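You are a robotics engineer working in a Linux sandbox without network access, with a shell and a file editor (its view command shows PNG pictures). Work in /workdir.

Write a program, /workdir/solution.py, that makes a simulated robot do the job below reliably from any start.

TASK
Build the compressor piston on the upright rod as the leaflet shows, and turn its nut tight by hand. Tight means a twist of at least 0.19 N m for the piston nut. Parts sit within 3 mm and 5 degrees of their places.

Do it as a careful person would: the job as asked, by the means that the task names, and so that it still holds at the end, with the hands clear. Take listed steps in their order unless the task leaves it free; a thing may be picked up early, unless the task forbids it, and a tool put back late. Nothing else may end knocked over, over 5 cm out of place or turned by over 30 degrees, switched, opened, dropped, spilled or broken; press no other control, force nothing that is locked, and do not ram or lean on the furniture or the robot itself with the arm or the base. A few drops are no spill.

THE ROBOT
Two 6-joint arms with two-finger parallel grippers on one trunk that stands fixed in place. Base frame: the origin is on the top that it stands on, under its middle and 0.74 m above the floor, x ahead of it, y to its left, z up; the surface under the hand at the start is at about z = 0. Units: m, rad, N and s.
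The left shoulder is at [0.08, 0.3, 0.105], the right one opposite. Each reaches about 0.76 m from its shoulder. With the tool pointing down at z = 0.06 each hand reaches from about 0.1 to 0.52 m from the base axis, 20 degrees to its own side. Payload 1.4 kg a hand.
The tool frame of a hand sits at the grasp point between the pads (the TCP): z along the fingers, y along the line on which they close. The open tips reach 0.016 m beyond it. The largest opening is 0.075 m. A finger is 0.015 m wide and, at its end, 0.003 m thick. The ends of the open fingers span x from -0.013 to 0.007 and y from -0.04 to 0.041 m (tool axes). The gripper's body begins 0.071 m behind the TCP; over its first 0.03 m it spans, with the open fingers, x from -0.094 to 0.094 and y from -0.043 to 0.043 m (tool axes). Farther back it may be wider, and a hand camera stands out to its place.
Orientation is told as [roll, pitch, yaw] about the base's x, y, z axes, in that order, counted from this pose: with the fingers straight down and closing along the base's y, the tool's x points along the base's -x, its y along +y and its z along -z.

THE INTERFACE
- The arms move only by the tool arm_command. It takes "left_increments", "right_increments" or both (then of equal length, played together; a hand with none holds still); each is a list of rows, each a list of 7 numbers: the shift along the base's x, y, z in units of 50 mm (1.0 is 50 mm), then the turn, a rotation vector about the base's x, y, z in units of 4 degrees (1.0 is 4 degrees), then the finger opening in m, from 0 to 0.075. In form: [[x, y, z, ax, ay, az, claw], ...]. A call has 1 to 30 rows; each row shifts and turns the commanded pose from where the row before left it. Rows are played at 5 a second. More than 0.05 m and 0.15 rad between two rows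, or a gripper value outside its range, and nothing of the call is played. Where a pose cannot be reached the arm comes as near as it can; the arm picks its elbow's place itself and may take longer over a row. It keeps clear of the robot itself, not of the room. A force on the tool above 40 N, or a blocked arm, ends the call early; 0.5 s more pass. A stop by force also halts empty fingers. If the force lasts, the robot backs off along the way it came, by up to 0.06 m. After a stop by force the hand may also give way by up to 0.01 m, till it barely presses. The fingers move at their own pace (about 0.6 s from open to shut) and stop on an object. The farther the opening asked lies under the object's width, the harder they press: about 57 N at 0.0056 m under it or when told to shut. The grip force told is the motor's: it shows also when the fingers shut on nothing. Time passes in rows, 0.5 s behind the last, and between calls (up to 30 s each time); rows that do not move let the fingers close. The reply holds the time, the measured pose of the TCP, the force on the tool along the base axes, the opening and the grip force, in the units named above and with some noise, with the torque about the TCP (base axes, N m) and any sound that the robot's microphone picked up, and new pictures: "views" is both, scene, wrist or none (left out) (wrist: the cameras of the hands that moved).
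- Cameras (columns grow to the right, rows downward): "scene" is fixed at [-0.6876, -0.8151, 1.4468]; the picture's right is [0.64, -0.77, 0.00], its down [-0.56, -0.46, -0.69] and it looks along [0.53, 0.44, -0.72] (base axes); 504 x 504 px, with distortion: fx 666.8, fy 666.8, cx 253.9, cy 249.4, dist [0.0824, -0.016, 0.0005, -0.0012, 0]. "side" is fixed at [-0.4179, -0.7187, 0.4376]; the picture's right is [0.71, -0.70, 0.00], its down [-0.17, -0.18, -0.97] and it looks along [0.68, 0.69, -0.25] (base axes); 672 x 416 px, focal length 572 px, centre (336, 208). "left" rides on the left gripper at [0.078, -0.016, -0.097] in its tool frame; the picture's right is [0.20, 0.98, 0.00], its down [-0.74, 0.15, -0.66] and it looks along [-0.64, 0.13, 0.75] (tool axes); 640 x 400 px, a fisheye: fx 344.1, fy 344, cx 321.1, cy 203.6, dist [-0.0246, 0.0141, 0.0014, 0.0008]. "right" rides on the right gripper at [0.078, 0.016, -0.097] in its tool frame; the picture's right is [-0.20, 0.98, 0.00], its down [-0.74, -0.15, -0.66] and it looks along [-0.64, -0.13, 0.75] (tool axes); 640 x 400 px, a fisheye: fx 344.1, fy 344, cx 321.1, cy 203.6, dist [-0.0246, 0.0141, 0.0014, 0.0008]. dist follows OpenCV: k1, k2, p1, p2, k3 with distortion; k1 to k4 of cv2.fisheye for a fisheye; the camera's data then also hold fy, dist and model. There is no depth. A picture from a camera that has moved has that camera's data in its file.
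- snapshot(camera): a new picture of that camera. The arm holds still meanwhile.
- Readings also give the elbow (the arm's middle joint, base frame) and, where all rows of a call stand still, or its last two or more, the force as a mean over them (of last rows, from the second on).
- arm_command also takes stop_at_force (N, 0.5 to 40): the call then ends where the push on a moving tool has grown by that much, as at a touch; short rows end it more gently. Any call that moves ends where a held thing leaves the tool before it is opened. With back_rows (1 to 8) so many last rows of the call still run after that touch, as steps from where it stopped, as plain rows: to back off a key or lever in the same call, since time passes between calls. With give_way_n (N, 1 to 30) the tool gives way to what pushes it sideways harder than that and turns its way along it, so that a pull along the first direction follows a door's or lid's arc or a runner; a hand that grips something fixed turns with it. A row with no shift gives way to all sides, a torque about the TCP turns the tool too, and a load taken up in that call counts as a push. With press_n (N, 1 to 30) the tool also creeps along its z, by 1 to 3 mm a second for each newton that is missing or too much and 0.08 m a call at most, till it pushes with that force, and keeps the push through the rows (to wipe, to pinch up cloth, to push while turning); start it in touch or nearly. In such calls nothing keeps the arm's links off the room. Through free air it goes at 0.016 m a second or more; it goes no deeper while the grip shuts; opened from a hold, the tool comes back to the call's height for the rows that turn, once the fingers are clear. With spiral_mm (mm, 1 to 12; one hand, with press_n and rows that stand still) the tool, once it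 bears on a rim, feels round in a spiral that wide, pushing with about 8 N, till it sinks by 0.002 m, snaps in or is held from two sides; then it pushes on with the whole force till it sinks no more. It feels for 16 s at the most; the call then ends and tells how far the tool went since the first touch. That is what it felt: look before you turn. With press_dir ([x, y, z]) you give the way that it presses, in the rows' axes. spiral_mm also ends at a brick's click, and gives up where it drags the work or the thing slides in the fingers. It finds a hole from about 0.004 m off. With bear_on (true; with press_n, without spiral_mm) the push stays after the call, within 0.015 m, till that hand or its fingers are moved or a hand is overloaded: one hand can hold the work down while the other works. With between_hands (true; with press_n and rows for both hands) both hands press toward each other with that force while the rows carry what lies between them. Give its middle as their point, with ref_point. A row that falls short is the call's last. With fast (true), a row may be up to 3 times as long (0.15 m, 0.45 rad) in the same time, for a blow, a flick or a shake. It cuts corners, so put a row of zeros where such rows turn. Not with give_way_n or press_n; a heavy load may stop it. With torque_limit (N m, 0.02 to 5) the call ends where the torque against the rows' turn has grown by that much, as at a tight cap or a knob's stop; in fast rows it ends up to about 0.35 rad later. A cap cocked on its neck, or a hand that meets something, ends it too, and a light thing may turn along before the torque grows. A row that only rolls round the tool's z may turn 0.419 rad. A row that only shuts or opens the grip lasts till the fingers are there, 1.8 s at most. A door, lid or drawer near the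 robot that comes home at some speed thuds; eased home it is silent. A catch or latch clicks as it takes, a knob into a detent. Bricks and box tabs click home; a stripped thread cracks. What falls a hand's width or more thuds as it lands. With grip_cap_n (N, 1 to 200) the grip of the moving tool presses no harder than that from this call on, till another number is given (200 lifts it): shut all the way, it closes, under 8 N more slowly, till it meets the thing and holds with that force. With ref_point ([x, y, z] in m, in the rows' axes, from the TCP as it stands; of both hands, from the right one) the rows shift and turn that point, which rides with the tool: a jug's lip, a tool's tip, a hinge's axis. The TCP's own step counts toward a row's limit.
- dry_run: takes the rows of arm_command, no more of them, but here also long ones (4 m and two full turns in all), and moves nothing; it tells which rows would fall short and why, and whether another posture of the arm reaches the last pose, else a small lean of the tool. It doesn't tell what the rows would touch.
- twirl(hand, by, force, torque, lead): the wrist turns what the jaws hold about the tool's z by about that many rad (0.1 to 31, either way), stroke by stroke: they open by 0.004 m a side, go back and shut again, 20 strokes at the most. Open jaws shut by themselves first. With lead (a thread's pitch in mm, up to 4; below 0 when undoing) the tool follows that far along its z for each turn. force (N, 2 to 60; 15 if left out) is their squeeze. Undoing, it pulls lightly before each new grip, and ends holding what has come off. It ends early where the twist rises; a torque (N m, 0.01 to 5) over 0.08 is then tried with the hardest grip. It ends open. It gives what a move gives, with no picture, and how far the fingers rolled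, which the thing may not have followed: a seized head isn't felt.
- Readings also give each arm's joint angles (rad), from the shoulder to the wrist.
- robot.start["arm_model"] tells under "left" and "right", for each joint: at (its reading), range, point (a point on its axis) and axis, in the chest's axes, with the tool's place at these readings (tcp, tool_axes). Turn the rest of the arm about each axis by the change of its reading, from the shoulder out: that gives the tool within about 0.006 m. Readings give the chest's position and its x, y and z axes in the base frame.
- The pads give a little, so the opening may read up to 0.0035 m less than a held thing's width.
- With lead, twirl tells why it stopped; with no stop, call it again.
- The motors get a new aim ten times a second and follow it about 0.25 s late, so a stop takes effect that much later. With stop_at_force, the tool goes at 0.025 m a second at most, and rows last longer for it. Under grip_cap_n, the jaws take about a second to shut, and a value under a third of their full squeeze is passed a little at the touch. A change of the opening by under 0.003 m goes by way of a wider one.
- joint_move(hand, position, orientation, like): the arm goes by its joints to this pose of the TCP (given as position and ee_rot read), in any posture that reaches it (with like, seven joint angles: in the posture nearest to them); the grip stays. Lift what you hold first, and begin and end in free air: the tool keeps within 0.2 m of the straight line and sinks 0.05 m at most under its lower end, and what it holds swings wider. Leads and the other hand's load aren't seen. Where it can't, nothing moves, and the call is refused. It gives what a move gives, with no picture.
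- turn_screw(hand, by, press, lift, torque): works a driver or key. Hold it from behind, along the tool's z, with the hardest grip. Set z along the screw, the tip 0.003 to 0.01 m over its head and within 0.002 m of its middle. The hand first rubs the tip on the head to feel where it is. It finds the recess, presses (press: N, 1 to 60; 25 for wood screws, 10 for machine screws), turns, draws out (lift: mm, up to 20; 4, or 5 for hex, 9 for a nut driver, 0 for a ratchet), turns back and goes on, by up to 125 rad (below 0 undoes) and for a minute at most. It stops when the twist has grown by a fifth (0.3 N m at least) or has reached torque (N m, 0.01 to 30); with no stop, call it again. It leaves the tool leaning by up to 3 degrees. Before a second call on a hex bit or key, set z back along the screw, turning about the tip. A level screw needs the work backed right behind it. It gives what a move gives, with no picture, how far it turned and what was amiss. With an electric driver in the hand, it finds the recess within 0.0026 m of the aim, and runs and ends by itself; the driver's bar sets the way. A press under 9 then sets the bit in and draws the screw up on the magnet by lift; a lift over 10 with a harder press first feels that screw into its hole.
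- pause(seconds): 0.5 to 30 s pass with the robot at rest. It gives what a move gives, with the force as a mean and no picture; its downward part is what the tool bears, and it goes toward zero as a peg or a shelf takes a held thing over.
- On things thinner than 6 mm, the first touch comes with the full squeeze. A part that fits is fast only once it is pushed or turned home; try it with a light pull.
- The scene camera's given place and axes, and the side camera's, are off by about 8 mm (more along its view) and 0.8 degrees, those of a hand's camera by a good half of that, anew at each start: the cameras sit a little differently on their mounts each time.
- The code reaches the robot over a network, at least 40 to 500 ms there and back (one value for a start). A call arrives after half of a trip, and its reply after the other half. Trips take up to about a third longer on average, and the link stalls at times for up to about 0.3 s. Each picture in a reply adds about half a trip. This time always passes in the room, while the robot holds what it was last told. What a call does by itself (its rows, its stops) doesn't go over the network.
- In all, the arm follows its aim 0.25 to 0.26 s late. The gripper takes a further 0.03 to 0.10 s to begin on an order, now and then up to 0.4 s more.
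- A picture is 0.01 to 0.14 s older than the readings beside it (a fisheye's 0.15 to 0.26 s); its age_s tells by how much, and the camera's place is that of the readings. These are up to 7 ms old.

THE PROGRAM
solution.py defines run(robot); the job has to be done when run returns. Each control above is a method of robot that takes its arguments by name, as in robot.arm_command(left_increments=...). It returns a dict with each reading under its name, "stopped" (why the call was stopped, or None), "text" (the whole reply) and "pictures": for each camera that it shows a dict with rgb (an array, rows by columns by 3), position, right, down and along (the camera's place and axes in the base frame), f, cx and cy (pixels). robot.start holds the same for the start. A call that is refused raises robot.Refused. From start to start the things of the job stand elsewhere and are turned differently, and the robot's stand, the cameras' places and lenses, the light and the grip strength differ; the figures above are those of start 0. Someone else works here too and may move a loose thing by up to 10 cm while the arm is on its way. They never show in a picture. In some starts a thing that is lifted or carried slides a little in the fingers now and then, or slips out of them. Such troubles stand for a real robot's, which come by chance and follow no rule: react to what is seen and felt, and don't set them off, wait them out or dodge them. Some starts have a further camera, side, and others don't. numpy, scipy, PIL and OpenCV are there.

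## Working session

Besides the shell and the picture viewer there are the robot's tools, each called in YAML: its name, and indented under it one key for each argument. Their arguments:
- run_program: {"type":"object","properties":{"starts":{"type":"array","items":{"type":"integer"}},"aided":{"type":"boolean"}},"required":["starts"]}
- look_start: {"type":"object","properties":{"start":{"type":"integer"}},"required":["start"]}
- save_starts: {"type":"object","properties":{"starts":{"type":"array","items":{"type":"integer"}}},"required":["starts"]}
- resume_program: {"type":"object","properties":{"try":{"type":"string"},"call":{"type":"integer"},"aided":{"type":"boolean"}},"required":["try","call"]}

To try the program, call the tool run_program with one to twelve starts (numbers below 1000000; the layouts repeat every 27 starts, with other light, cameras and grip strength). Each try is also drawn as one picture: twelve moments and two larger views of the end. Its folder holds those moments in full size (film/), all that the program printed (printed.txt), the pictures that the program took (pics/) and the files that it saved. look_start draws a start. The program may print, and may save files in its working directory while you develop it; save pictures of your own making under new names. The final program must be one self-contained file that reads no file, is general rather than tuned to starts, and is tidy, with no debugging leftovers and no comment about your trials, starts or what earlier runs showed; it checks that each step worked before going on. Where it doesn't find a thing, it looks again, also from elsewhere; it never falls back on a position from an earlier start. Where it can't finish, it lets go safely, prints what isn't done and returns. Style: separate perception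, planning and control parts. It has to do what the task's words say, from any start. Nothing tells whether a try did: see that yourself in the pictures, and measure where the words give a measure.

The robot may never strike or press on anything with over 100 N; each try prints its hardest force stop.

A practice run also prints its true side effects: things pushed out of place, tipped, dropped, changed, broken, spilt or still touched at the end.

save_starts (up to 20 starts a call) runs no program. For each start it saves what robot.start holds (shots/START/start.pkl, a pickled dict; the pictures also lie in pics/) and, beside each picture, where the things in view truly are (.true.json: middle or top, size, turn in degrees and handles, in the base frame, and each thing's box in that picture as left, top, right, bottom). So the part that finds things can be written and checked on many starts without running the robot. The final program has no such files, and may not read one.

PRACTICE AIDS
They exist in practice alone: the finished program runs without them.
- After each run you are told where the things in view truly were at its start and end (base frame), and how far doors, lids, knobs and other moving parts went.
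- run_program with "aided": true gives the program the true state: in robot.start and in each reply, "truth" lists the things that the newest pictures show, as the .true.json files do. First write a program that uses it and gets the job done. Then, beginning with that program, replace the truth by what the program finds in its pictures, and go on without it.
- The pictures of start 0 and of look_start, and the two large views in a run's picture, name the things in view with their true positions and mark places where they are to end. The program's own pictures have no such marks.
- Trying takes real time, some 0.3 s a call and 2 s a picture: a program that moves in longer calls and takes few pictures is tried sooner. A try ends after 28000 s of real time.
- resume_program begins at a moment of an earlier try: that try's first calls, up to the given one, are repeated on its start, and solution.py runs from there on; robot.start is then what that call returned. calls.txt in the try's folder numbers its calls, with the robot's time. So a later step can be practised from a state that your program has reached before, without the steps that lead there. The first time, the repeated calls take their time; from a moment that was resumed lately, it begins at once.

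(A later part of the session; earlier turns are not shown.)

```bash
cd /workdir; cat src/d_estimation.py
```

```text
# =============================================================================================
# Estimation
# =============================================================================================

@dataclass(eq=False)
class Thing:
    """A part or the fixture (kind None). Free lists the ways in which its pose is unknown."""
    kind: Kind
    pose: np.ndarray
    free: tuple = (0, 1, 2, 3, 4)

    @classmethod
    def on_table(cls, kind, T):
        return cls(kind, pose(T[:3, 3] * [1, 1, 0], rotation(spin_of(T) * UP)), (0, 1, 5))

    @property
    def place(self):
        return self.pose[:3, 3]

    @property
    def lies_flat(self):
        return 2 not in self.free


@dataclass(eq=False)
class Sighting:
    """A fit of a thing, kept in the frame of the camera that saw it."""
    station: Station
    thing: Thing
    seen_as: np.ndarray
    rows: np.ndarray
    rest: np.ndarray

    @classmethod
    def of(cls, view, thing, fit):
        rows, rest = fit.rows @ np.kron(np.eye(2), view.camera[:3, :3]), fit.rest
        if thing.kind is NUT:
            spin = fit.rows[:, 3:] @ fit.pose[:3, 2]
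            apart = np.eye(6) - np.outer(spin, spin) / (spin @ spin + 1e-9)
            rows, rest = apart @ rows, apart @ rest
        return cls(view.station, thing, inverse(view.camera) @ fit.pose, rows, rest)

    def misfit(self):
        """The weighed error of the present estimate, and how it changes with a step of the thing."""
        camera, is_round = self.station.camera, self.thing.kind is not None
        seen, expected = camera @ self.seen_as, self.thing.pose
        turn = np.cross(seen[:3, 2], expected[:3, 2]) if is_round else wrapped(difference(expected, seen)[3:], np.pi)
        rows = self.rows @ np.kron(np.eye(2), camera[:3, :3].T)
        return rows @ np.r_[expected[:3, 3] - seen[:3, 3], turn] - self.rest, rows * [1, 1, 1, 1, 1, not is_round]


class ArmEstimate:
    """What is known of one arm's errors: its stand, its camera's mount, and true minus read joint angles.

    The joint errors are a smooth random function of the posture, pinned down at each station,
    plus some play, which is taken to last while the arm stays near its latest station.
    """
    SPREAD = np.array([0.0007] * 3 + [0.002] * 3 + [0.007] * 3 + [0.015, 0.015, 0.002])
    OFFSET, BEND, BEND_RANGE, LOCAL, LOCAL_RANGE, PLAY = 0.03, 0.005, 1.2, 0.0012, 0.25, 0.0015

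    def __init__(self, chain, mount):
        self.chain, self.fitted_mount = chain, mount
        self.rigid = np.zeros(12)
        self.stations, self.errors, self.weights = [], np.zeros((0, 6)), np.zeros((0, 6))

    @property
    def mount(self):
        return nudged(self.fitted_mount, self.rigid[:6])

    @property
    def stand(self):
        return nudged(pose(self.chain.base), self.rigid[6:]) @ pose(-self.chain.base)

    @property
    def postures(self):
        return np.reshape([station.joints for station in self.stations], (-1, 6))

    def likeness(self, q):
        squares = ((q[..., None, :] - self.postures) ** 2).sum(-1)
        return (self.OFFSET ** 2 + self.BEND ** 2 * np.exp(-0.5 * squares / self.BEND_RANGE ** 2)
                + self.LOCAL ** 2 * np.exp(-0.5 * squares / self.LOCAL_RANGE ** 2))

    def precision(self):
        return np.linalg.inv(self.likeness(self.postures) + self.PLAY ** 2 * np.eye(len(self.stations)))

    def error(self, q):
        lasting = np.exp(-0.5 * ((q[..., None, :] - self.postures[-1:]) ** 2).sum(-1) / self.LOCAL_RANGE ** 2)
        return self.likeness(q) @ self.weights + self.PLAY ** 2 * lasting @ self.weights[-1:]

    def linkage(self, true_joints):
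        """The true pose of the tool, with the joints' points and axes."""
        tool, points, axes = self.chain.forward(true_joints)
        return self.stand @ tool, apply(self.stand, points), axes @ self.stand[:3, :3].T

    def true_tool(self, q):
        return self.linkage(q + self.error(q))[0]

    def solve(self, tool, q=None):
        """The joint readings that put the tool truly at a pose, and their room within the limits."""
        true_joints, room = self.chain.solve(inverse(self.stand) @ tool, q)
        q = true_joints - self.error(true_joints - self.error(true_joints))
        return q, np.where(room > -1.0, self.chain.room(q), -1.0)

    def locate(self, view):
        view.station.camera = self.true_tool(view.station.joints) @ self.mount
        return view.develop(self.mount)

    def add(self, station):
        self.errors = np.vstack([self.errors, self.error(station.joints)])
        self.stations.append(station)
        self.weights = self.precision() @ self.errors

    def place_cameras(self):
        """Sets the camera's pose at every station, and gives the linkage at each."""
        self.weights = self.precision() @ self.errors
        linkages = dict(zip(self.stations, zip(*self.linkage(self.postures + self.errors))))
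        for station, (tool, _, _) in linkages.items():
            station.camera = tool @ self.mount
        return linkages


def lever(axes, arm):
    """How a step given in these axes moves a pose that lies an arm's length from its centre."""
    effect = np.kron(np.eye(2), axes)
    effect[:3, 3:] = np.cross(axes.T, arm).T
    return effect


def adjust(arms, sightings, rounds):
    """Robust least squares: moves the things and the arms' errors till they agree with all sightings."""
    things = list(dict.fromkeys(sighting.thing for sighting in sightings))
    sizes = [(thing, len(thing.free)) for thing in things]
    for arm in arms.values():
        sizes += [(arm, 12)] + [(station, 6) for station in arm.stations]
    ends = np.cumsum([size for _, size in sizes])
    slots = {key: np.arange(end - size, end) for (key, size), end in zip(sizes, ends)}
    for remaining in range(rounds, 0, -1):
        H, g = np.eye(ends[-1]), np.zeros(ends[-1])
        linkage = {}
        for arm in arms.values():
            linkage.update(arm.place_cameras())
            own = slots[arm][-1] + 1 + np.arange(arm.errors.size)
            H[np.ix_(own, own)] += np.kron(arm.precision(), np.eye(6))
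            g[own] -= arm.weights.ravel()
            H[slots[arm], slots[arm]] += arm.SPREAD ** -2
            g[slots[arm]] -= arm.rigid / arm.SPREAD ** 2
        for sighting in sightings:
            station, place = sighting.station, sighting.thing.place
            (tool, points, axes), arm = linkage[station], arms[station.side]
            error, rows = sighting.misfit()
            moves = [lever(tool[:3, :3], place - station.camera[:3, 3]), lever(np.eye(3), place - arm.chain.base),
                     Chain.jacobian(points, axes, place)]
            J = np.hstack([rows[:, sighting.thing.free], -rows @ np.hstack(moves)])
            used = np.r_[slots[sighting.thing], slots[arm], slots[station]]
            weight = 1.0 / (1.0 + error @ error / (30.0 * 6 ** (remaining - 1)))
            H[np.ix_(used, used)] += weight * J.T @ J
            g[used] -= weight * J.T @ error
        step = np.linalg.solve(H, g)
        for thing in things:
            thing.pose = nudged(thing.pose, np.eye(6)[:, thing.free] @ step[slots[thing]])
        for arm in arms.values():
            arm.rigid += step[slots[arm]]
            arm.errors += np.reshape([step[slots[station]] for station in arm.stations], (-1, 6))
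    for arm in arms.values():
        arm.place_cameras()


def bring_together(arms, sightings):
    """An arm can't tell by itself how far it is turned on its base: turns each arm's finds till the two sets agree."""
    sets = [[sighting.thing for sighting in sightings if sighting.station.side == side] for side in arms]
    if not all(sets):
        return
    turns = np.linspace(-0.12, 0.12, 49)
    moves = [pose(arm.chain.base, rotation(np.outer(turns, UP))) @ pose(-arm.chain.base) for arm in arms.values()]
    first, second = (apply(move, [thing.place for thing in things]) for move, things in zip(moves, sets))
    unlike = np.array([[a.kind is not b.kind for b in sets[1]] for a in sets[0]])
    apart = (np.linalg.norm(first[:, None, :, None] - second[:, None], axis=-1) + unlike).min(-1)
    misfit = (np.minimum(apart, 0.025) ** 2).sum(-1) / 0.008 ** 2 + np.add.outer(turns ** 2, turns ** 2) / 0.04 ** 2
    for move, things, best in zip(moves, sets, np.unravel_index(misfit.argmin(), misfit.shape)):
        for thing in things:
            thing.pose = move[best] @ thing.pose


class World:
    """All that is known: the arms, the fixture with its stack, the loose parts and the free table."""
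    LEAFLET_FROM = 0.49

    def __init__(self, arms):
        self.arms, self.sightings = arms, []
        self.fixture, self.parts, self.stack, self.nut = None, [], [], None
        self.bare = np.zeros(TABLE_GRID.shape[:2], bool)
        self.last_loss = np.zeros(3)

    @property
    def stack_top(self):
        return max([COLLAR_TOP] + [lift + kind.height for kind, lift in self.stack])

    def seat_of(self, kind):
        """The height at which the next part comes to rest: a ring goes on the last carrier's flange."""
        if kind is NUT:
            return THREAD_TOP
        if kind.form == "ring":
            last, lift = self.stack[-1]
            return lift + last.solids[0].high
        return self.stack_top

    def mouth_of(self, kind):
        """The height at which the next part first has to find its way."""
        return self.stack_top if kind.form == "ring" else ROD_TOP

    def on_axis(self, kind, height, spin):
        return Thing(kind, pose(self.fixture.place + height * UP, rotation(spin * UP)), (2,))

    def add_to_stack(self, part):
        if part.kind is NUT:
            self.move_nut(part.place[2], spin_of(part.pose))
        else:
            self.stack.append((part.kind, part.place[2]))

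    def move_nut(self, height, spin):
        self.nut = self.on_axis(NUT, height, spin)
        self.parts = [part for part in self.parts if part.kind is not NUT] + [self.nut]

    def built(self):
        return FIXTURE + [solid for kind, lift in self.stack for solid in lifted(kind.solids, lift)]

    def loose(self, kind):
        return [part for part in self.parts if part.kind is kind]

    def forget(self, part):
        self.parts, self.last_loss = [other for other in self.parts if other is not part], part.place

    def missing(self):
        needed = LEAFLET_ORDER[len(self.stack):]
        return [kind for kind in KINDS if len(self.loose(kind)) < needed.count(kind)]

    def leaflet_distance(self):
        """For each cell of the table, how far it is from the wide unseen area where the leaflet stands."""
        unseen = (~self.bare & (TABLE_GRID[..., 0] > self.LEAFLET_FROM)).astype(np.uint8)
        wide = cv2.morphologyEx(unseen, cv2.MORPH_OPEN, disc(0.036))
        return cv2.distanceTransform(1 - wide, cv2.DIST_L2, 5) * CELL

    def least_seen(self, spot):
        """Ranks a spot by how much of the table around it has been seen."""
        near = np.linalg.norm(TABLE_GRID - spot, axis=-1) < 0.06
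        return self.bare[near].mean() + 3.0 * max(0.0, np.linalg.norm(spot - [0.28, 0.0, 0.0]) - 0.3)

    def shows(self, view, spot):
        """Whether a view would have shown a part at or near this spot."""
        points = spot + rectangle(0.04, 0.04)
        sight = view.camera[:3, 3] - spot
        shown = sample(view.clear, view.project(points), 0.0) > 0.99
        for solids, place in self.blockers(view):
            shown &= ~hidden_by(solids, apply(inverse(place), points), inverse(place)[:3] @ view.camera[:, 3])
        return shown.all() and np.linalg.norm(sight) < min(0.4, 2.2 * sight[2])

    def blockers(self, view, thing=None):
        """The known shapes that may stand between a camera and a thing."""
        shapes = [(self.built(), self.fixture.pose)] if self.fixture and thing is not self.fixture else []
        if thing is not None:
            sight = thing.place - view.camera[:3, 3]
            shapes += [(part.kind.solids, part.pose) for part in self.parts
                       if (part.place - thing.place) @ sight < 0 and np.linalg.norm(part.place - thing.place) < 0.15]
        return shapes

    def fit_fixture(self, view, blockers=()):
        middle = self.fixture.place + min(view.camera[2, 3], 0.15) * UP
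        fit = fit_nearby(view, self.built(), self.fixture.pose, [0.003] * 3 + [0.008] * 3,
                         pixels_across(view, middle, 0.0025), self.blockers(view, self.fixture) + list(blockers), 0.7)
        return fit if fit and fit.support > 0.55 else None

    def fit_part(self, view, part, blockers=()):
        offset = inverse(view.camera)[:3] @ np.r_[part.place, 1.0]
        if np.linalg.norm(offset) > 0.45 or offset[2] < 0.4 * np.linalg.norm(offset):
            return None
        blockers = self.blockers(view, part) + list(blockers)
        if not part.lies_flat:
            fit = fit_aloft(view, part.kind, part.pose, blockers)
            return fit if fit and fit.support > 0.7 and fit.seen > 0.4 else None
        fit = fit_nearby(view, part.kind.solids, part.pose, [0.004] * 3 + [0.015, 0.015, 0.1],
                         pixels_across(view, part.place, 0.003), blockers, 0.8)
        if not fit or fit.support < 0.65 or fit.seen < 0.6:
            return None
        outline = silhouette(view, part.kind, fit.pose, blockers)
        return fit if outline.inside > 0.65 and outline.contrast > 0.3 and colour_gap(part.kind, outline.tint) < 7.5 else None

    def sight(self, view, thing, fit):
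        self.sightings.append(Sighting.of(view, thing, fit))
        if thing.kind is NUT:
            thing.pose = nudged(thing.pose, np.r_[0, 0, 0, (spin_of(fit.pose) - spin_of(thing.pose)) * UP])

    def sight_known(self, view, blockers=()):
        """Fits each known thing where the view should show it. Gives the things that were found."""
        fits = {part: self.fit_part(view, part, blockers) for part in self.parts}
        if self.fixture:
            fits[self.fixture] = self.fit_fixture(view, blockers)
        fits = {thing: fit for thing, fit in fits.items() if fit}
        for thing, fit in fits.items():
            self.sight(view, thing, fit)
        return list(fits)

    def note_bare_table(self, view):
        foreign, valid = from_above(view, view.foreign, 0.0)
        self.bare |= cv2.erode(((foreign < 0.3) & (valid > 0)).astype(np.uint8), np.ones((3, 3))) > 0

    def discover(self, views):
        """Finds the fixture and the parts in the first views, calibrating the arms on the way."""
        scores = {}
        for view in views:
            arm = self.arms[view.station.side]
            arm.add(arm.locate(view).station)
            for find in find_fixture(view) + find_parts(view):
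                scores[Sighting.of(view, Thing.on_table(find.kind, find.fit.pose), find.fit)] = find.score
        sightings, votes = sorted(scores, key=lambda sighting: np.linalg.norm(sighting.seen_as[:3, 3])), {}
        adjust(self.arms, sightings, 5)
        bring_together(self.arms, sightings)
        for sighting in sightings:
            thing = sighting.thing
            sighting.thing = next((other for other in votes if other.kind is thing.kind
                                   and np.linalg.norm(other.place - thing.place) < 0.035), thing)
            votes[sighting.thing] = votes.get(sighting.thing, 0.0) + scores[sighting] - 2.7
        adjust(self.arms, sightings, 5)
        things = spaced(sorted(votes, key=lambda thing: -votes[thing]), lambda thing: thing.place)
        self.parts = [thing for thing in things if thing.kind]
        self.fixture = next((thing for thing in things if not thing.kind), None)
        found = [self.sight_known(view) for view in views]
        self.parts = [part for part in self.parts if any(part in things for things in found)]
        adjust(self.arms, self.sightings, 3)
        for view, things in zip(views, found):
            self.sight_new(view, things)
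            self.note_bare_table(view)
        adjust(self.arms, self.sightings, 2)

    def sight_new(self, view, found, blockers=()):
        """Adds the parts that a view shows besides the found ones. A clear find ousts what was thought to lie there."""
        fresh = []
        for find in find_parts(view, self.blockers(view) + list(blockers), [thing.place for thing in found]):
            part = Thing.on_table(find.kind, find.fit.pose)
            doubt = 0.025 * np.linalg.norm(part.place - view.camera[:3, 3])
            rivals = [other for other in self.parts if np.linalg.norm(other.place - part.place) < 0.03]
            if rivals and rivals[0].kind is part.kind and np.linalg.norm(rivals[0].place - part.place) < doubt:
                part = rivals[0]
            elif rivals and find.score < 3.3:
                continue
            self.parts = [other for other in self.parts if other not in rivals] + [part]
            self.sight(view, part, find.fit)
            fresh.append(part)
        return fresh

    def orient(self, view, blockers=()):
        """Refines an arm's errors by the known things in a located view. Gives the things that were found."""
        self.arms[view.station.side].add(view.station)
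        found = self.sight_known(view, blockers)
        adjust(self.arms, self.sightings, 2)
        return found

    def take_in(self, view, blockers=()):
        """Learns all from a located view: known things, new or moved parts, and parts that are gone."""
        for find in [] if self.fixture else find_fixture(view):
            self.fixture = Thing.on_table(None, find.fit.pose)
        found = self.orient(view, blockers)
        fresh = self.sight_new(view, found, blockers)
        if fresh:
            adjust(self.arms, self.sightings, 2)
        for part in [part for part in self.parts if part not in found + fresh]:
            if silhouette(view, part.kind, part.pose, self.blockers(view, part) + list(blockers)).inside <= 0.2:
                self.forget(part)
        self.note_bare_table(view)
        return found + fresh

    def triangulate(self, views, kind, expected):
        """The pose of a part on or over the rod, from views taken at one moment; None if none shows it."""
        part = Thing(kind, expected)
        sightings = []
        for view in views:
            before = view.camera
            fit = fit_aloft(view, kind, part.pose, self.blockers(view))
            if fit:
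                sightings.append(Sighting.of(view, part, fit))
            self.orient(view, [(kind.solids, fit.pose if fit else part.pose)])
            if fit and len(sightings) == 1:
                part.pose = view.camera @ inverse(before) @ fit.pose
        if not sightings:
            return None
        self.sightings += sightings
        adjust(self.arms, self.sightings, 2)
        return part.pose
```

```bash
cd /workdir; cat src/e_planning.py
```

```text
# =============================================================================================
# Planning
# =============================================================================================

# ---- Keeping clear: the arm is modelled as balls (rows of x, y, z, radius), the things as columns ----

# Slices of a finger: z in the tool frame, x of its far edge, and its thickness.
FINGER_SLICES = [(0.0157, -0.008, 0.003), (0.002, -0.018, 0.005), (-0.012, -0.028, 0.0075), (-0.026, -0.038, 0.013),
                 (-0.040, -0.050, 0.020), (-0.047, -0.068, 0.023), (-0.053, -0.094, 0.025)]


def finger_balls(opening):
    rows = []
    for z, far, thick in FINGER_SLICES:
        rim = [(x, thick) for x in np.linspace(TIP[0], far, 2 + int((TIP[0] - far) / 0.016))] + [(TIP[0], 0.0), (far, 0.0)]
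        rows += [(x, sign * (opening / 2 + y), z, 0.0) for sign in (1, -1) for x, y in rim]
    return np.array(rows)


def palm_balls():
    return np.array([(x, y, -0.068, 0.008) for x in np.linspace(-0.087, -0.001, 9) for y in np.linspace(-0.036, 0.036, 7)])


def body_balls(side):
    """The gripper's body, its wrist and its camera."""
    rows = [(x, y, -0.083, 0.018) for x in (-0.077, -0.044, -0.011) for y in (-0.026, 0.0, 0.026)]
    rows += [(-0.044, 0.0, z, 0.033) for z in (-0.12, -0.15, -0.18)]
    rows += [(0.078, -0.016, -0.097, 0.018), (0.05, -0.016, -0.112, 0.012), (0.022, -0.012, -0.125, 0.012)]
    return np.array(rows) * [1, SIDES[side], 1, 1]


def link_balls(points):
    """The upper arm and the forearm, from the points on the joints' axes."""
    shares = np.linspace(0.0, 1.0, 7)[:, None]
    upper, fore = (points[..., None, i, :] * (1 - shares) + points[..., None, i + 1, :] * shares for i in (1, 2))
    centres = np.concatenate([upper, fore, points[..., 4:5, :]], -2)
    return np.concatenate([centres, np.full(centres.shape[:-1] + (1,), 0.04)], -1)


def load_balls(kind, hold):
    """A part that is held at a pose in the tool frame."""
    rim = np.vstack([circle(kind.radius, height, 10)[0] for height in (0.0, kind.height)] + [np.zeros(3)])
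    return np.c_[apply(hold, rim), np.zeros(len(rim))]


def placed(T, balls):
    centres = apply(T, balls[:, :3])
    return np.concatenate([centres, np.broadcast_to(balls[:, 3:], centres.shape[:-1] + (1,))], -1)


def gap_between(balls, others):
    apart = np.linalg.norm(balls[..., :, None, :3] - others[..., None, :, :3], axis=-1)
    return (apart - balls[..., :, None, 3] - others[..., None, :, 3]).min((-1, -2))


def gap_to_column(balls, across, top):
    """The least gap between balls and a column, given their level distance from its wall."""
    above = balls[..., 2] - top
    outside = np.hypot(np.maximum(across, 0.0), np.maximum(above, 0.0))
    return (outside + np.minimum(np.maximum(across, above), 0.0) - balls[..., 3]).min(-1)


def other_side(side):
    return next(name for name in SIDES if name != side)


class Scene:
    """The obstacles for one arm: all that is known on the table, and the other arm in its given posture."""
    LEAFLET_HEIGHT, LEAFLET_SLOPE = 0.27, 0.1
    TRUNK = [(np.zeros(3), 0.06, 0.12), (np.array([-0.04, 0.0, 0.0]), 0.05, 0.7)]

    def __init__(self, world, side, other_joints, without=None):
        self.world, self.side, self.arm = world, side, world.arms[side]
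        tool, points, _ = world.arms[other_side(side)].linkage(other_joints)
        self.other = np.vstack([link_balls(points), placed(tool, body_balls(other_side(side))),
                                placed(tool, finger_balls(OPEN)[::6] + [0, 0, 0, 0.015])])
        self.leaflet = world.leaflet_distance()
        self.columns = self.TRUNK + [(arm.chain.base, 0.045, 0.06) for arm in world.arms.values()]
        self.columns += [(part.place, part.kind.radius, part.place[2] + part.kind.height) for part in world.parts if part is not without]
        if world.fixture:
            self.columns += [(world.fixture.place, radius, top) for radius, top in
                             ((0.026 if world.stack else 0.016, world.stack_top), (0.007, SHOULDER), (0.0055, ROD_TOP))]

    def gap_to_things(self, balls):
        gaps = [gap_to_column(balls, np.linalg.norm(balls[..., :2] - place[:2], axis=-1) - radius, top)
                for place, radius, top in self.columns]
        if self.world.fixture:
            local = np.abs(apply(inverse(self.world.fixture.pose), balls[..., :3])[..., :2])
            for box in (PLATE, (BLOCK[0] + 0.008, BLOCK[1] + 0.008, BLOCK[2])):
                beyond = local - box[:2]
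                across = np.linalg.norm(np.maximum(beyond, 0.0), axis=-1) + np.minimum(beyond.max(-1), 0.0)
                gaps.append(gap_to_column(balls, across, box[2]))
        cells = np.round((balls[..., :2] - TABLE_GRID[0, 0, :2]) / CELL).astype(int)
        across = self.leaflet[tuple(np.moveaxis(np.clip(cells, 0, np.array(self.leaflet.shape) - 1), -1, 0))]
        gaps.append(gap_to_column(balls, across + self.LEAFLET_SLOPE * balls[..., 2] * (across > 0), self.LEAFLET_HEIGHT))
        return np.min(gaps, 0)

    def gaps(self, q, opening=None, load=None):
        """The arm's least gaps in each posture, to the things and to the robot. With no opening, the fingers are left out."""
        tool, points, _ = self.arm.linkage(q + self.arm.error(q))
        links, body, palm = link_balls(points), placed(tool, body_balls(self.side)), placed(tool, palm_balls())
        extras = [balls for balls in (opening and finger_balls(opening), load) if balls is not None]
        hand = np.concatenate([body, palm] + [placed(tool, balls) for balls in extras], -2)
        coarse = np.concatenate([body] + [placed(tool, balls[::3]) for balls in extras], -2)
        shoulder = np.array([[*self.arm.chain.base[:2], z, 0.06] for z in (0.02, 0.07)])
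        to_things = [(body[..., 2] - body[..., 3]).min(-1) + 0.003, self.gap_to_things(hand),
                     self.gap_to_things(links[..., 3:, :]) - 0.01]
        to_robot = [gap_between(links, self.other) - 0.02, gap_between(coarse, self.other) - 0.02,
                    gap_between(coarse, shoulder) - 0.018, gap_between(coarse, links[..., :5, :]) - 0.015]
        return np.stack([np.min(to_things, 0), np.min(to_robot, 0)])

    def clearance(self, q, opening=None, load=None):
        return self.gaps(q, opening, load).min(0)

    def rate(self, poses, opening=None, load=None):
        """Postures for rows of poses, and a score for each row: 0 at best, minus infinity where it can't be done."""
        q, room = self.arm.solve(poses)
        room, gaps = room.min(-1), np.full((2, len(q)), -1.0)
        reached = room > 0.05
        if reached.any():
            gaps[:, reached] = self.gaps(q[reached], opening, load).min(-1)
        score = 100 * np.minimum(gaps - 0.013, 0.0).sum(0) + 4 * np.minimum(room - 0.22, 0.0) - 3.0 * (gaps[1] < 0.002)
        return q, np.where((gaps[0] > 0.002) & (gaps[1] > -0.015), score, -np.inf)


# ---- Poses ----

LEANS = np.array([-0.3, -0.15, 0.0, 0.15, 0.3, 0.38, 0.46, 0.54, 0.62, 0.7, 0.78, 0.84])
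HOVER, STANDOFF, RAISE = 0.022, 0.04, 0.04
SURVEY = [(0.3, 0.30, 0.17, 0.2, 0.0), (0.4, 0.19, 0.16, 0.0, 0.1), (-0.15, 0.17, 0.14, -0.05, 0.0), (-0.7, 0.17, 0.16, 0.05, 0.0),
          (-1.1, 0.17, 0.15, 0.0, -0.5), (-0.75, 0.22, 0.24, 0.4, 0.0), (-0.2, 0.30, 0.22, 0.35, 0.0), (0.2, 0.36, 0.08, 0.6, 0.0)]
PARKED = (0.9, 0.25, 0.22, 0.3, 0.0)


def polar_pose(arm, side, outward, radius, height, lean, twist):
    """A tool pose told from an arm's own base, with angles counted away from the robot's middle."""
    sign = SIDES[side]
    return pose(arm.chain.base + radius * heading(sign * outward) + height * UP, attitude(sign * (outward + twist), lean))


def parked_posture(world, side):
    return world.arms[side].solve(polar_pose(world.arms[side], side, *PARKED))[0]


def grip_pose(kind, place, yaw, lean):
    """The tool poses at which the fingertips straddle an upright part."""
    axes = attitude(yaw, lean)
    share = np.interp(lean, [-0.3, 0.3], [0.15, 0.85])[..., None]
    contact = np.einsum("...ij,...j->...i", axes, share * TIP + (1 - share) * FAR_TIP)
    lowest = np.minimum(axes[..., 2, :] @ TIP, axes[..., 2, :] @ FAR_TIP)
    return pose(place - contact * [1, 1, 0] + np.multiply.outer(kind.grip_height - lowest, UP), axes)


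def backed_off(tool, height=STANDOFF):
    return shifted(tool, height * (UP - 0.5 * heading(yaw_of(tool))))


def carrying(hold, place, yaw):
    """The tool poses that put a held part upright at a place, with the fingers pointing toward yaw."""
    axes = rotation(np.multiply.outer(yaw - yaw_of(hold[:3, :3].T), UP)) @ hold[:3, :3].T
    return pose(place - axes @ hold[:3, 3], axes)


def usual_hold(kind, lean):
    return inverse(grip_pose(kind, np.zeros(3), 0.0, lean))


def opening_for(kind):
    return min(OPEN, kind.grip_width + 0.019)


# ---- Choices ----

@dataclass
class Grip:
    side: str
    part: Thing
    yaw: float
    lean: float
    score: float

    @property
    def pose(self):
        return grip_pose(self.part.kind, self.part.place, self.yaw, self.lean)

    def likeness(self, other):
        same = self.side == other.side and np.linalg.norm(self.part.place - other.part.place) < 0.02
        return same * np.exp(-((self.yaw - other.yaw) / 0.4) ** 2 - ((self.lean - other.lean) / 0.2) ** 2)


def working_scene(world, side, without=None):
    return Scene(world, side, parked_posture(world, other_side(side)), without)


def plan_mounting(scene, kind, hold):
    """The best yaw at which to lower a held part onto the rod, and its score."""
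    world = scene.world
    turns = np.linspace(-0.75, 0.75, 7)
    yaws = scene.arm.chain.bearing(world.fixture.place) + turns
    heights = np.linspace(world.seat_of(kind), ROD_TOP + HOVER, 3)
    _, score = scene.rate(np.stack([carrying(hold, world.fixture.place + z * UP, yaws) for z in heights], 1))
    score = score - 0.5 * np.abs(turns)
    return yaws[score.argmax()], score.max()


@dataclass
class Strokes:
    """How the nut is turned: the hand, which leans, swings clockwise round the rod from the first yaw to the last."""
    side: str
    lean: float
    first: float
    last: float

    def pose(self, place, yaw):
        return grip_pose(NUT, place + 0.002 * UP, yaw, self.lean)

    def start_for(self, spin):
        """The earliest yaw at which the jaws meet two flats of the nut."""
        return min(self.first, self.first + 0.15 - (self.first + 0.15 - spin) % (np.pi / 3))


def plan_strokes(world, nut):
    """The arm, lean and range of yaw that give the widest strokes with ease, or None."""
    best = (-np.inf, None)
    for side, arm in world.arms.items():
        scene, yaws = working_scene(world, side, nut), arm.chain.bearing(nut.place) + np.radians(np.arange(90, -91, -5))
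        for lean in LEANS[LEANS > 0.2]:
            way = Strokes(side, lean, 0.0, 0.0)
            tools = np.stack([way.pose(world.fixture.place + z * UP, yaws) for z in (world.stack_top + 0.01, THREAD_TOP + 0.01)], 1)
            score = scene.rate(tools, opening_for(NUT))[1]
            for steps, worth in ((26, 3.0), (23, 2.7), (14, 0.0)):
                windows = np.lib.stride_tricks.sliding_window_view(score, steps + 1)
                eases = windows.min(1) + windows.mean(1) + worth - lean
                start = eases.argmax()
                best = max(best, (eases[start], replace(way, first=yaws[start], last=yaws[start + steps])), key=lambda entry: entry[0])
    return best[1]


def rate_grips(scene, part, leans):
    """All ways to take a part with the given leans."""
    bearing = scene.arm.chain.bearing(part.place)
    turns = np.linspace(-1.6, 1.6, 17)
    if part.kind is NUT:
        turns = wrapped(spin_of(part.pose) - bearing, np.pi / 3) + np.arange(-2, 3) * np.pi / 3
    turn, lean = (x.ravel() for x in np.meshgrid(turns, leans))
    tool = grip_pose(part.kind, part.place, bearing + turn, lean)
    _, scores = scene.rate(np.stack([tool, backed_off(tool), shifted(tool, RAISE * UP)], 1), opening_for(part.kind))
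    return [Grip(scene.side, part, bearing + t, l, score - 0.25 * t ** 2) for t, l, score in zip(turn, lean, scores) if score > -np.inf]


def plan_grips(world, kind, tried):
    """The ways to take a part of a kind, best first. Those that let it go straight onto the rod rank higher."""
    grips = []
    for side in SIDES:
        scene, worth = working_scene(world, side), {lean: -3.5 - 0.5 * abs(lean - 0.3) for lean in LEANS}
        for lean in LEANS[LEANS > 0.2]:
            worth[lean] = max(worth[lean], plan_mounting(scene, kind, usual_hold(kind, lean))[1] - 0.8 * lean)
        for part in world.loose(kind):
            grips += [replace(grip, score=grip.score + worth[grip.lean])
                      for grip in rate_grips(working_scene(world, side, part), part, LEANS)]
    return sorted(grips, key=lambda grip: 2.0 * sum(grip.likeness(other) for other in tried) - grip.score)


def plan_set_down(scene, kind, hold):
    """The tool pose that sets a held part down at a free spot from where it is easy to take again."""
    chain, sign = scene.arm.chain, SIDES[scene.side]
    outward, radius = (x.ravel() for x in np.meshgrid(np.linspace(-1.1, 0.2, 14), np.linspace(0.24, 0.42, 7)))
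    spots = chain.base + radius[:, None] * heading(sign * outward)
    approach = spots[:, None] - np.multiply.outer([0.0, 0.06, 0.12], heading(sign * outward)).swapaxes(0, 1)
    free = scene.gap_to_things(np.concatenate([approach, np.zeros(approach.shape[:-1] + (1,))], -1) + [0, 0, 0.001, 0])
    cells = np.round((spots[:, :2] - TABLE_GRID[0, 0, :2]) / CELL).astype(int)
    on_table = cv2.erode(scene.world.bare.astype(np.uint8), np.ones((25, 25)))[tuple(cells.T)] > 0
    tool = carrying(hold, spots, sign * outward)
    _, score = scene.rate(np.stack([tool, backed_off(tool), shifted(tool, RAISE * UP)], 1), opening_for(kind), load_balls(kind, hold))
    score = score + 20 * np.minimum(free, 0.06) - 3 * np.abs(radius - 0.35) - 2.0 * ~on_table
    return tool[score.argmax()] if score.max() > -np.inf else None


def plan_look(world, spot):
    """The arm and posture whose camera has the best view of a spot, or None."""
    best = (-np.inf, None, None)
    turn, lean, distance = (x.ravel() for x in np.meshgrid(np.linspace(-1.5, 1.5, 7), [-0.7, -0.45, -0.2, 0.05, 0.3], [0.2, 0.27, 0.36]))
    for side, arm in world.arms.items():
        axes = attitude(arm.chain.bearing(spot) + turn, lean)
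        sight = axes @ arm.mount[:3, :3] @ np.array([0.0, -0.3, 0.95])
        tool = pose(spot - distance[:, None] * sight - axes @ arm.mount[:3, 3], axes)
        scene = working_scene(world, side)
        q, score = scene.rate(tool[:, None], OPEN)
        lines = spot + 0.01 * UP - (distance[:, None] * np.linspace(0.1, 0.8, 15))[..., None] * sight[:, None]
        hidden = scene.gap_to_things(np.concatenate([lines, np.zeros(lines.shape[:-1] + (1,))], -1)) < 0.0
        score = score - 0.3 * np.abs(turn) - 3 * distance - sight[:, 2] - 2.0 * hidden
        score[tool[:, 2, 3] < 0.08] = -np.inf
        best = max(best, (score.max(), side, q[score.argmax(), 0]), key=lambda entry: entry[0])
    return best[1:] if best[0] > -np.inf else None


def plan_watch(world, side, busy_postures):
    """Postures from which an arm's camera sees the rod from the side while the other arm works there, best first."""
    arm, rod = world.arms[side], world.fixture.place
    turn, lean, distance = (x.ravel() for x in np.meshgrid(np.linspace(-0.9, 0.9, 13), [0.3, 0.45, 0.6], [0.23, 0.26, 0.3, 0.34]))
    yaw = arm.chain.bearing(rod) + turn
    axes = attitude(yaw, lean)
    tool = pose(rod + 0.115 * UP - distance[:, None] * (axes @ arm.mount[:3, 2]) - axes @ arm.mount[:3, 3], axes)
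    rated = [Scene(world, side, busy).rate(tool[:, None], OPEN) for busy in busy_postures]
    across = np.abs(np.cos(yaw - yaw_of(world.arms[other_side(side)].true_tool(busy_postures[0]))))
    score = np.min([score for _, score in rated], 0) - 1.5 * across ** 2 - 0.2 * np.abs(turn) - 6 * distance - np.abs(lean - 0.5)
    postures = []
    while score.max() > -6.0 and len(postures) < 4:
        best = score.argmax()
        postures.append(rated[0][0][best, 0])
        score[np.abs(turn - turn[best]) < 0.35] = -np.inf
    return postures


# ---- Paths ----

def between(a, b, spacing):
    return np.linspace(a, b, 2 + int(np.abs(b - a).max() / spacing))


def plan_route(scene, start, goal, opening, load=None):
    """Postures that lead from start to goal along straight lines in joint space, or None."""
    chain = scene.arm.chain
    ends = scene.clearance(np.stack([start, goal]), opening, load)

    def is_clear(a, b):
        path = between(a, b, 0.025)
        far = np.linalg.norm(path[:, None] - np.stack([start, goal]), axis=-1)
        needed = np.minimum(0.014, (ends - 0.002 + 0.03 * far).min(1))
        height = scene.arm.true_tool(path)[:, 2, 3]
        return np.all(scene.clearance(path, opening, load) >= needed) and height.min() > min(0.05, height[0], height[-1]) - 0.005

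    if is_clear(start, goal):
        return [goal]
    shapes = [(0.3, 0.12, 0.4), (0.2, 0.14, 0.1), (0.14, 0.17, 0.0), (0.4, 0.13, 0.6), (0.22, 0.22, 0.3), (0.32, 0.26, 0.55), (0.42, 0.26, 0.7), (0.3, 0.32, 0.9)]
    raised = chain.solve(np.stack([polar_pose(scene.arm, scene.side, 0.0, *shape, 0.0) for shape in shapes]))[0]
    vias = [np.r_[turn, q[1:]] for q in raised for turn in (start[0], (start[0] + goal[0]) / 2, goal[0])]
    for end in (start, goal):
        tool = chain.forward(end)[0]
        q, room = chain.solve(np.stack([shifted(tool, 0.06 * UP), shifted(tool, 0.13 * UP), backed_off(tool, 0.08),
                                        shifted(tool, -0.07 * heading(yaw_of(tool)))]), end)
        vias += list(q[room > 0.03])
    nodes = np.array([start, goal] + vias)
    nodes = nodes[np.r_[True, True, scene.clearance(nodes[2:], opening, load) > 0.01]]
    lengths = np.linalg.norm((nodes[:, None] - nodes) * [1.0, 1.0, 1.0, 0.6, 0.4, 0.3], axis=-1) + 0.1
    lengths[0, 1], passed = 0.0, set()
    while True:
        before = dijkstra(lengths, indices=0, return_predecessors=True)[1]
        if before[1] < 0:
            return None
        route = [1]
        while route[0] != 0:
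            route.insert(0, before[route[0]])
        for a, b in zip(route, route[1:]):
            if (a, b) not in passed and not is_clear(nodes[a], nodes[b]):
                lengths[a, b] = 0.0
                break
            passed.add((a, b))
        else:
            return list(nodes[route[1:]])
```

```bash
cd /workdir; sed -n 1,300p src/f_control.py
```

```text
# =============================================================================================
# Control
# =============================================================================================

class Trouble(Exception):
    """A step did not go as planned."""


class Link:
    """The connection to the robot, and its latest reply."""
    ROWS_A_CALL = 30

    def __init__(self, robot):
        self.robot, self.reply = robot, robot.start

    def play(self, rows, views="none", **options):
        """Plays each side's rows. Tells why they ended early, or None."""
        count = len(next(iter(rows.values())))
        for first in range(0, count, self.ROWS_A_CALL):
            last = first + self.ROWS_A_CALL
            increments = {f"{side}_increments": own[first:last] for side, own in rows.items()}
            try:
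                self.reply = self.robot.arm_command(**increments, views=views if last >= count else "none", **options)
            except self.robot.Refused as refusal:
                return str(refusal)
            why = self.reply["stopped"] or next((line for line in self.reply["text"].splitlines() if "out of reach" in line), None)
            if why:
                return why
        return None


class Hand:
    """One arm as the motors see it: its readings, the pose it was last told (its aim), and plain moves."""
    STRIDE, SWING = 0.04, 0.13

    def __init__(self, link, side):
        start = link.reply
        self.link, self.side = link, side
        self.chain = Chain(start["arm_model"][side], pose(start["chest position"], np.transpose(start["chest axes"])))
        self.lens = Lens(start["pictures"][side])
        picture = start["pictures"][side]
        axes = Rotation.from_matrix(np.transpose([picture["right"], picture["down"], picture["along"]])).as_matrix()
        self.told_mount = inverse(self.read) @ pose(picture["position"], axes)
        self.aim, self.opening = self.read, OPEN

    def reading(self, name):
        return self.link.reply[f"{self.side}_{name}"]

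    @property
    def read(self):
        return pose(self.reading("position"), Rotation.from_euler("xyz", self.reading("ee_rot")).as_matrix() @ FINGERS_DOWN)

    @property
    def joints(self):
        return self.chain.solve(self.read, np.array(self.reading("joint angles"))[self.chain.used])[0]

    def view(self):
        return View(Station(self.side, self.joints), self.lens, self.link.reply["pictures"][self.side]["rgb"], self.reading("width"))

    def rows_needed(self, step, pace=1.0):
        return max(1, int(np.ceil(max(np.linalg.norm(step[:3]) / self.STRIDE, np.linalg.norm(step[3:]) / self.SWING) / pace)))

    def rows_to(self, goal, count):
        step = difference(goal, self.aim) / count
        self.aim = goal
        return [np.r_[step[:3] / 0.05, np.degrees(step[3:]) / 4, self.opening].tolist()] * count

    def play(self, goals, pace=1.0, rest=0, **options):
        """Moves the aim through poses, then rests for some rows. Tells why that ended early, or None."""
        rows = []
        for goal in goals:
            rows += self.rows_to(goal, self.rows_needed(difference(goal, self.aim), pace))
        why = self.link.play({self.side: rows + self.rows_to(self.aim, 1) * rest}, **options)
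        if why:
            self.aim = self.read
        return why

    def move(self, goals, **options):
        why = self.play(goals, **options)
        if why:
            raise Trouble(f"the {self.side} arm's move ended early: {why}")

    def shift(self, step, **options):
        self.move([nudged(self.aim, step)], **options)

    def follow(self, postures):
        path = [self.joints]
        for q in postures:
            tools = self.chain.forward(np.linspace(path[-1], q, 21))[0]
            count = self.rows_needed(20 * np.abs(difference(tools[1:], tools[:-1])).max(0))
            path += list(np.linspace(path[-1], q, count + 1)[1:])
        self.move(self.chain.forward(np.array(path[1:]))[0])

    def set_fingers(self, opening):
        self.opening = opening
        self.move([], rest=1)

    def take_picture(self):
        self.move([], rest=1, views="wrist")
        return self.view()


@dataclass
class Held:
    """A part in the fingers, with its pose in the frame of that hand's camera."""
    hand: Hand
    kind: Kind
    seen_as: np.ndarray


class Worker:
    """Moves that draw on what is known: looking, travelling, and steering the hands to true poses."""

    def __init__(self, robot):
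        self.link = Link(robot)
        self.hands = {side: Hand(self.link, side) for side in SIDES}
        self.world, self.held = None, None

    def arm(self, hand):
        return self.world.arms[hand.side]

    def tool(self, hand):
        return self.arm(hand).true_tool(hand.joints)

    @property
    def hold(self):
        return self.arm(self.held.hand).mount @ self.held.seen_as

    @property
    def held_pose(self):
        return self.tool(self.held.hand) @ self.hold

    def scene(self, hand, without=None):
        return Scene(self.world, hand.side, self.hands[other_side(hand.side)].joints, without)

    # ---- Looking ----

    def survey(self):
        """Sweeps both cameras over the table, finds the things and calibrates the arms."""
        views = {side: [hand.view()] for side, hand in self.hands.items()}
        for shape in SURVEY:
            goals = {hand: polar_pose(hand, side, *shape) for side, hand in self.hands.items()}
            count = max(hand.rows_needed(difference(goal, hand.aim)) for hand, goal in goals.items())
            rows = {hand.side: hand.rows_to(goal, count) + hand.rows_to(goal, 1) for hand, goal in goals.items()}
            if self.link.play(rows, views="wrist"):
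                for hand in self.hands.values():
                    hand.aim = hand.read
                continue
            for side, hand in self.hands.items():
                views[side].append(hand.view())
        self.world = World({side: ArmEstimate(hand.chain, fit_mount(views[side], hand.told_mount)) for side, hand in self.hands.items()})
        self.world.discover(views["left"] + views["right"])

    def look(self, hand):
        """Takes a picture and learns from it, also how the held part sits. Gives the view and the things found."""
        view, blockers = self.arm(hand).locate(hand.take_picture()), []
        if self.held and self.held.hand is hand:
            fit = fit_aloft(view, self.held.kind, view.camera @ self.held.seen_as, self.world.blockers(view))
            if fit:
                self.held.seen_as = inverse(view.camera) @ fit.pose
            blockers = [(self.held.kind.solids, view.camera @ self.held.seen_as)]
        return view, self.world.take_in(view, blockers)

    def look_from_two_sides(self, hand, kind, expected):
        """The pose of a part at the rod, seen by the working hand's camera and by the other's, or None."""
        watcher = self.hands[other_side(hand.side)]
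        why = self.link.play({each.side: each.rows_to(each.aim, 1) for each in (hand, watcher)}, views="wrist")
        if why:
            raise Trouble(f"the arms did not hold still: {why}")
        own, side = (self.arm(each).locate(each.view()) for each in (hand, watcher))
        fingers, tool = finger_balls(hand.reading("width"))[:, :3], self.tool(hand)
        in_front = (fingers[:, 1] * (inverse(tool) @ side.camera)[1, 3] > 0) & (fingers[:, 2] > -0.045)
        side.clear[side.region(apply(tool, fingers[in_front]))] = 0.0
        found = self.world.triangulate([own, side], kind, expected)
        if self.held and found is not None:
            self.held.seen_as = inverse(own.camera) @ found
        return found

    def search(self, is_found, around):
        """Looks over the table, nearest spots first, till something is found."""
        spots = np.array([(x, y, 0.0) for x in np.arange(0.0, 0.61, 0.1) for y in np.arange(-0.45, 0.46, 0.1)])
        spots = sorted(spots, key=lambda spot: around(spot))
        while spots and not is_found():
            spot = spots.pop(0)
            plan = plan_look(self.world, spot)
            if plan is None:
                continue
            hand = self.hands[plan[0]]
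            try:
                self.take_turn(hand)
                self.travel(hand, plan[1], OPEN)
                view = self.look(hand)[0]
            except Trouble as trouble:
                print(trouble)
                continue
            spots = [other for other in spots if not self.world.shows(view, other)]
        return is_found()

    # ---- Moving ----

    def is_gripping(self):
        return self.held.hand.reading("width") > 0.005

    def check_grip(self):
        width = self.held.hand.reading("width")
        if abs(width + 0.001 - self.held.kind.grip_width) > 0.0035:
            raise Trouble(f"it is not gripped as it should be: the fingers are {width * 1000:.0f} mm apart")

    def route(self, hand, goal, opening):
        if opening is None:
            return plan_route(self.scene(hand), hand.joints, goal, self.held.kind.grip_width, load_balls(self.held.kind, self.hold))
        return plan_route(self.scene(hand), hand.joints, goal, opening)

    def travel(self, hand, goal, opening=None):
        """Goes to a posture along a clear route, with the held part or else with the fingers at an opening."""
        route = self.route(hand, goal, opening)
        if route is None:
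            raise Trouble(f"there is no clear way for the {hand.side} arm")
        hand.opening = opening or hand.opening
        hand.follow(route)

    def posture_for(self, hand, tool, near=None):
        q, room = self.arm(hand).solve(tool, near)
        if room < 0.0:
            raise Trouble(f"the {hand.side} arm can't reach the pose that is needed")
        return q

    def reading_for(self, hand, tool):
        return hand.chain.forward(self.posture_for(hand, tool, hand.joints))[0]

    def park(self, hand):
        parked = parked_posture(self.world, hand.side)
        if np.abs(hand.joints - parked).max() > 0.08:
            self.travel(hand, parked, OPEN)

    def take_turn(self, hand):
        self.park(self.hands[other_side(hand.side)])

    def steer(self, hand, tool, gain=1.0):
        """Shifts the aim by what lies between the tool and a true pose, sideways only by a share. Gives the error left."""
        goal = self.reading_for(hand, tool)
        hand.shift(difference(goal, hand.read) * [gain, gain, 1.0, gain, gain, gain], pace=0.6)
        return difference(hand.read, goal)

    def settle(self, hand, tool, tolerance=0.001):
        for gain in (1.0, 0.7, 0.6, 0.5, 0.5):
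            error = self.steer(hand, tool, gain)
            if np.abs(error[:3]).max() < tolerance and np.abs(error[3:]).max() < 0.015:
                break

    def glide(self, hand, tools, **options):
        """Moves the aim by the steps between true poses, so that a push that is on stays on."""
        readings, q = [], hand.joints
        for tool in tools:
            q = self.posture_for(hand, tool, q)
            readings.append(hand.chain.forward(q)[0])
        lead = difference(hand.aim, readings[0])
        return hand.play([nudged(reading, lead) for reading in readings[1:]], **options)


class Builder(Worker):
    """The job: fetches each part in the leaflet's order, puts it on the rod, and runs the nut down."""
    TRIES, MOST_STROKES = 7, 60
    TWIST_STOP, TWIST_TIGHT = 0.3, 0.36

    def __init__(self, robot):
        super().__init__(robot)
        self.failed_grips = []

    def build(self):
        self.survey()
        self.search(lambda: self.world.fixture and not self.world.missing(), self.world.least_seen)
        if not self.world.fixture:
            raise Trouble("the rod was not found")
        self.assemble()

    def assemble(self):
        for kind in LEAFLET_ORDER[len(self.world.stack):]:
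            self.install(kind)

    def install(self, kind):
        """Mounts the next part, with new tries after a trouble."""
        for _ in range(self.TRIES):
            try:
                if kind is not NUT or not self.world.nut:
                    self.fetch(kind)
                    self.put_on()
                return self.screw_down() if kind is NUT else None
            except Trouble as trouble:
                print(f"{kind.name}: {trouble}")
            try:
                self.empty_hands()
                self.find_strays()
            except Trouble as trouble:
                print(f"{kind.name}: {trouble}")
        raise Trouble(f"the {kind.name} could not be mounted")

    def empty_hands(self):
```

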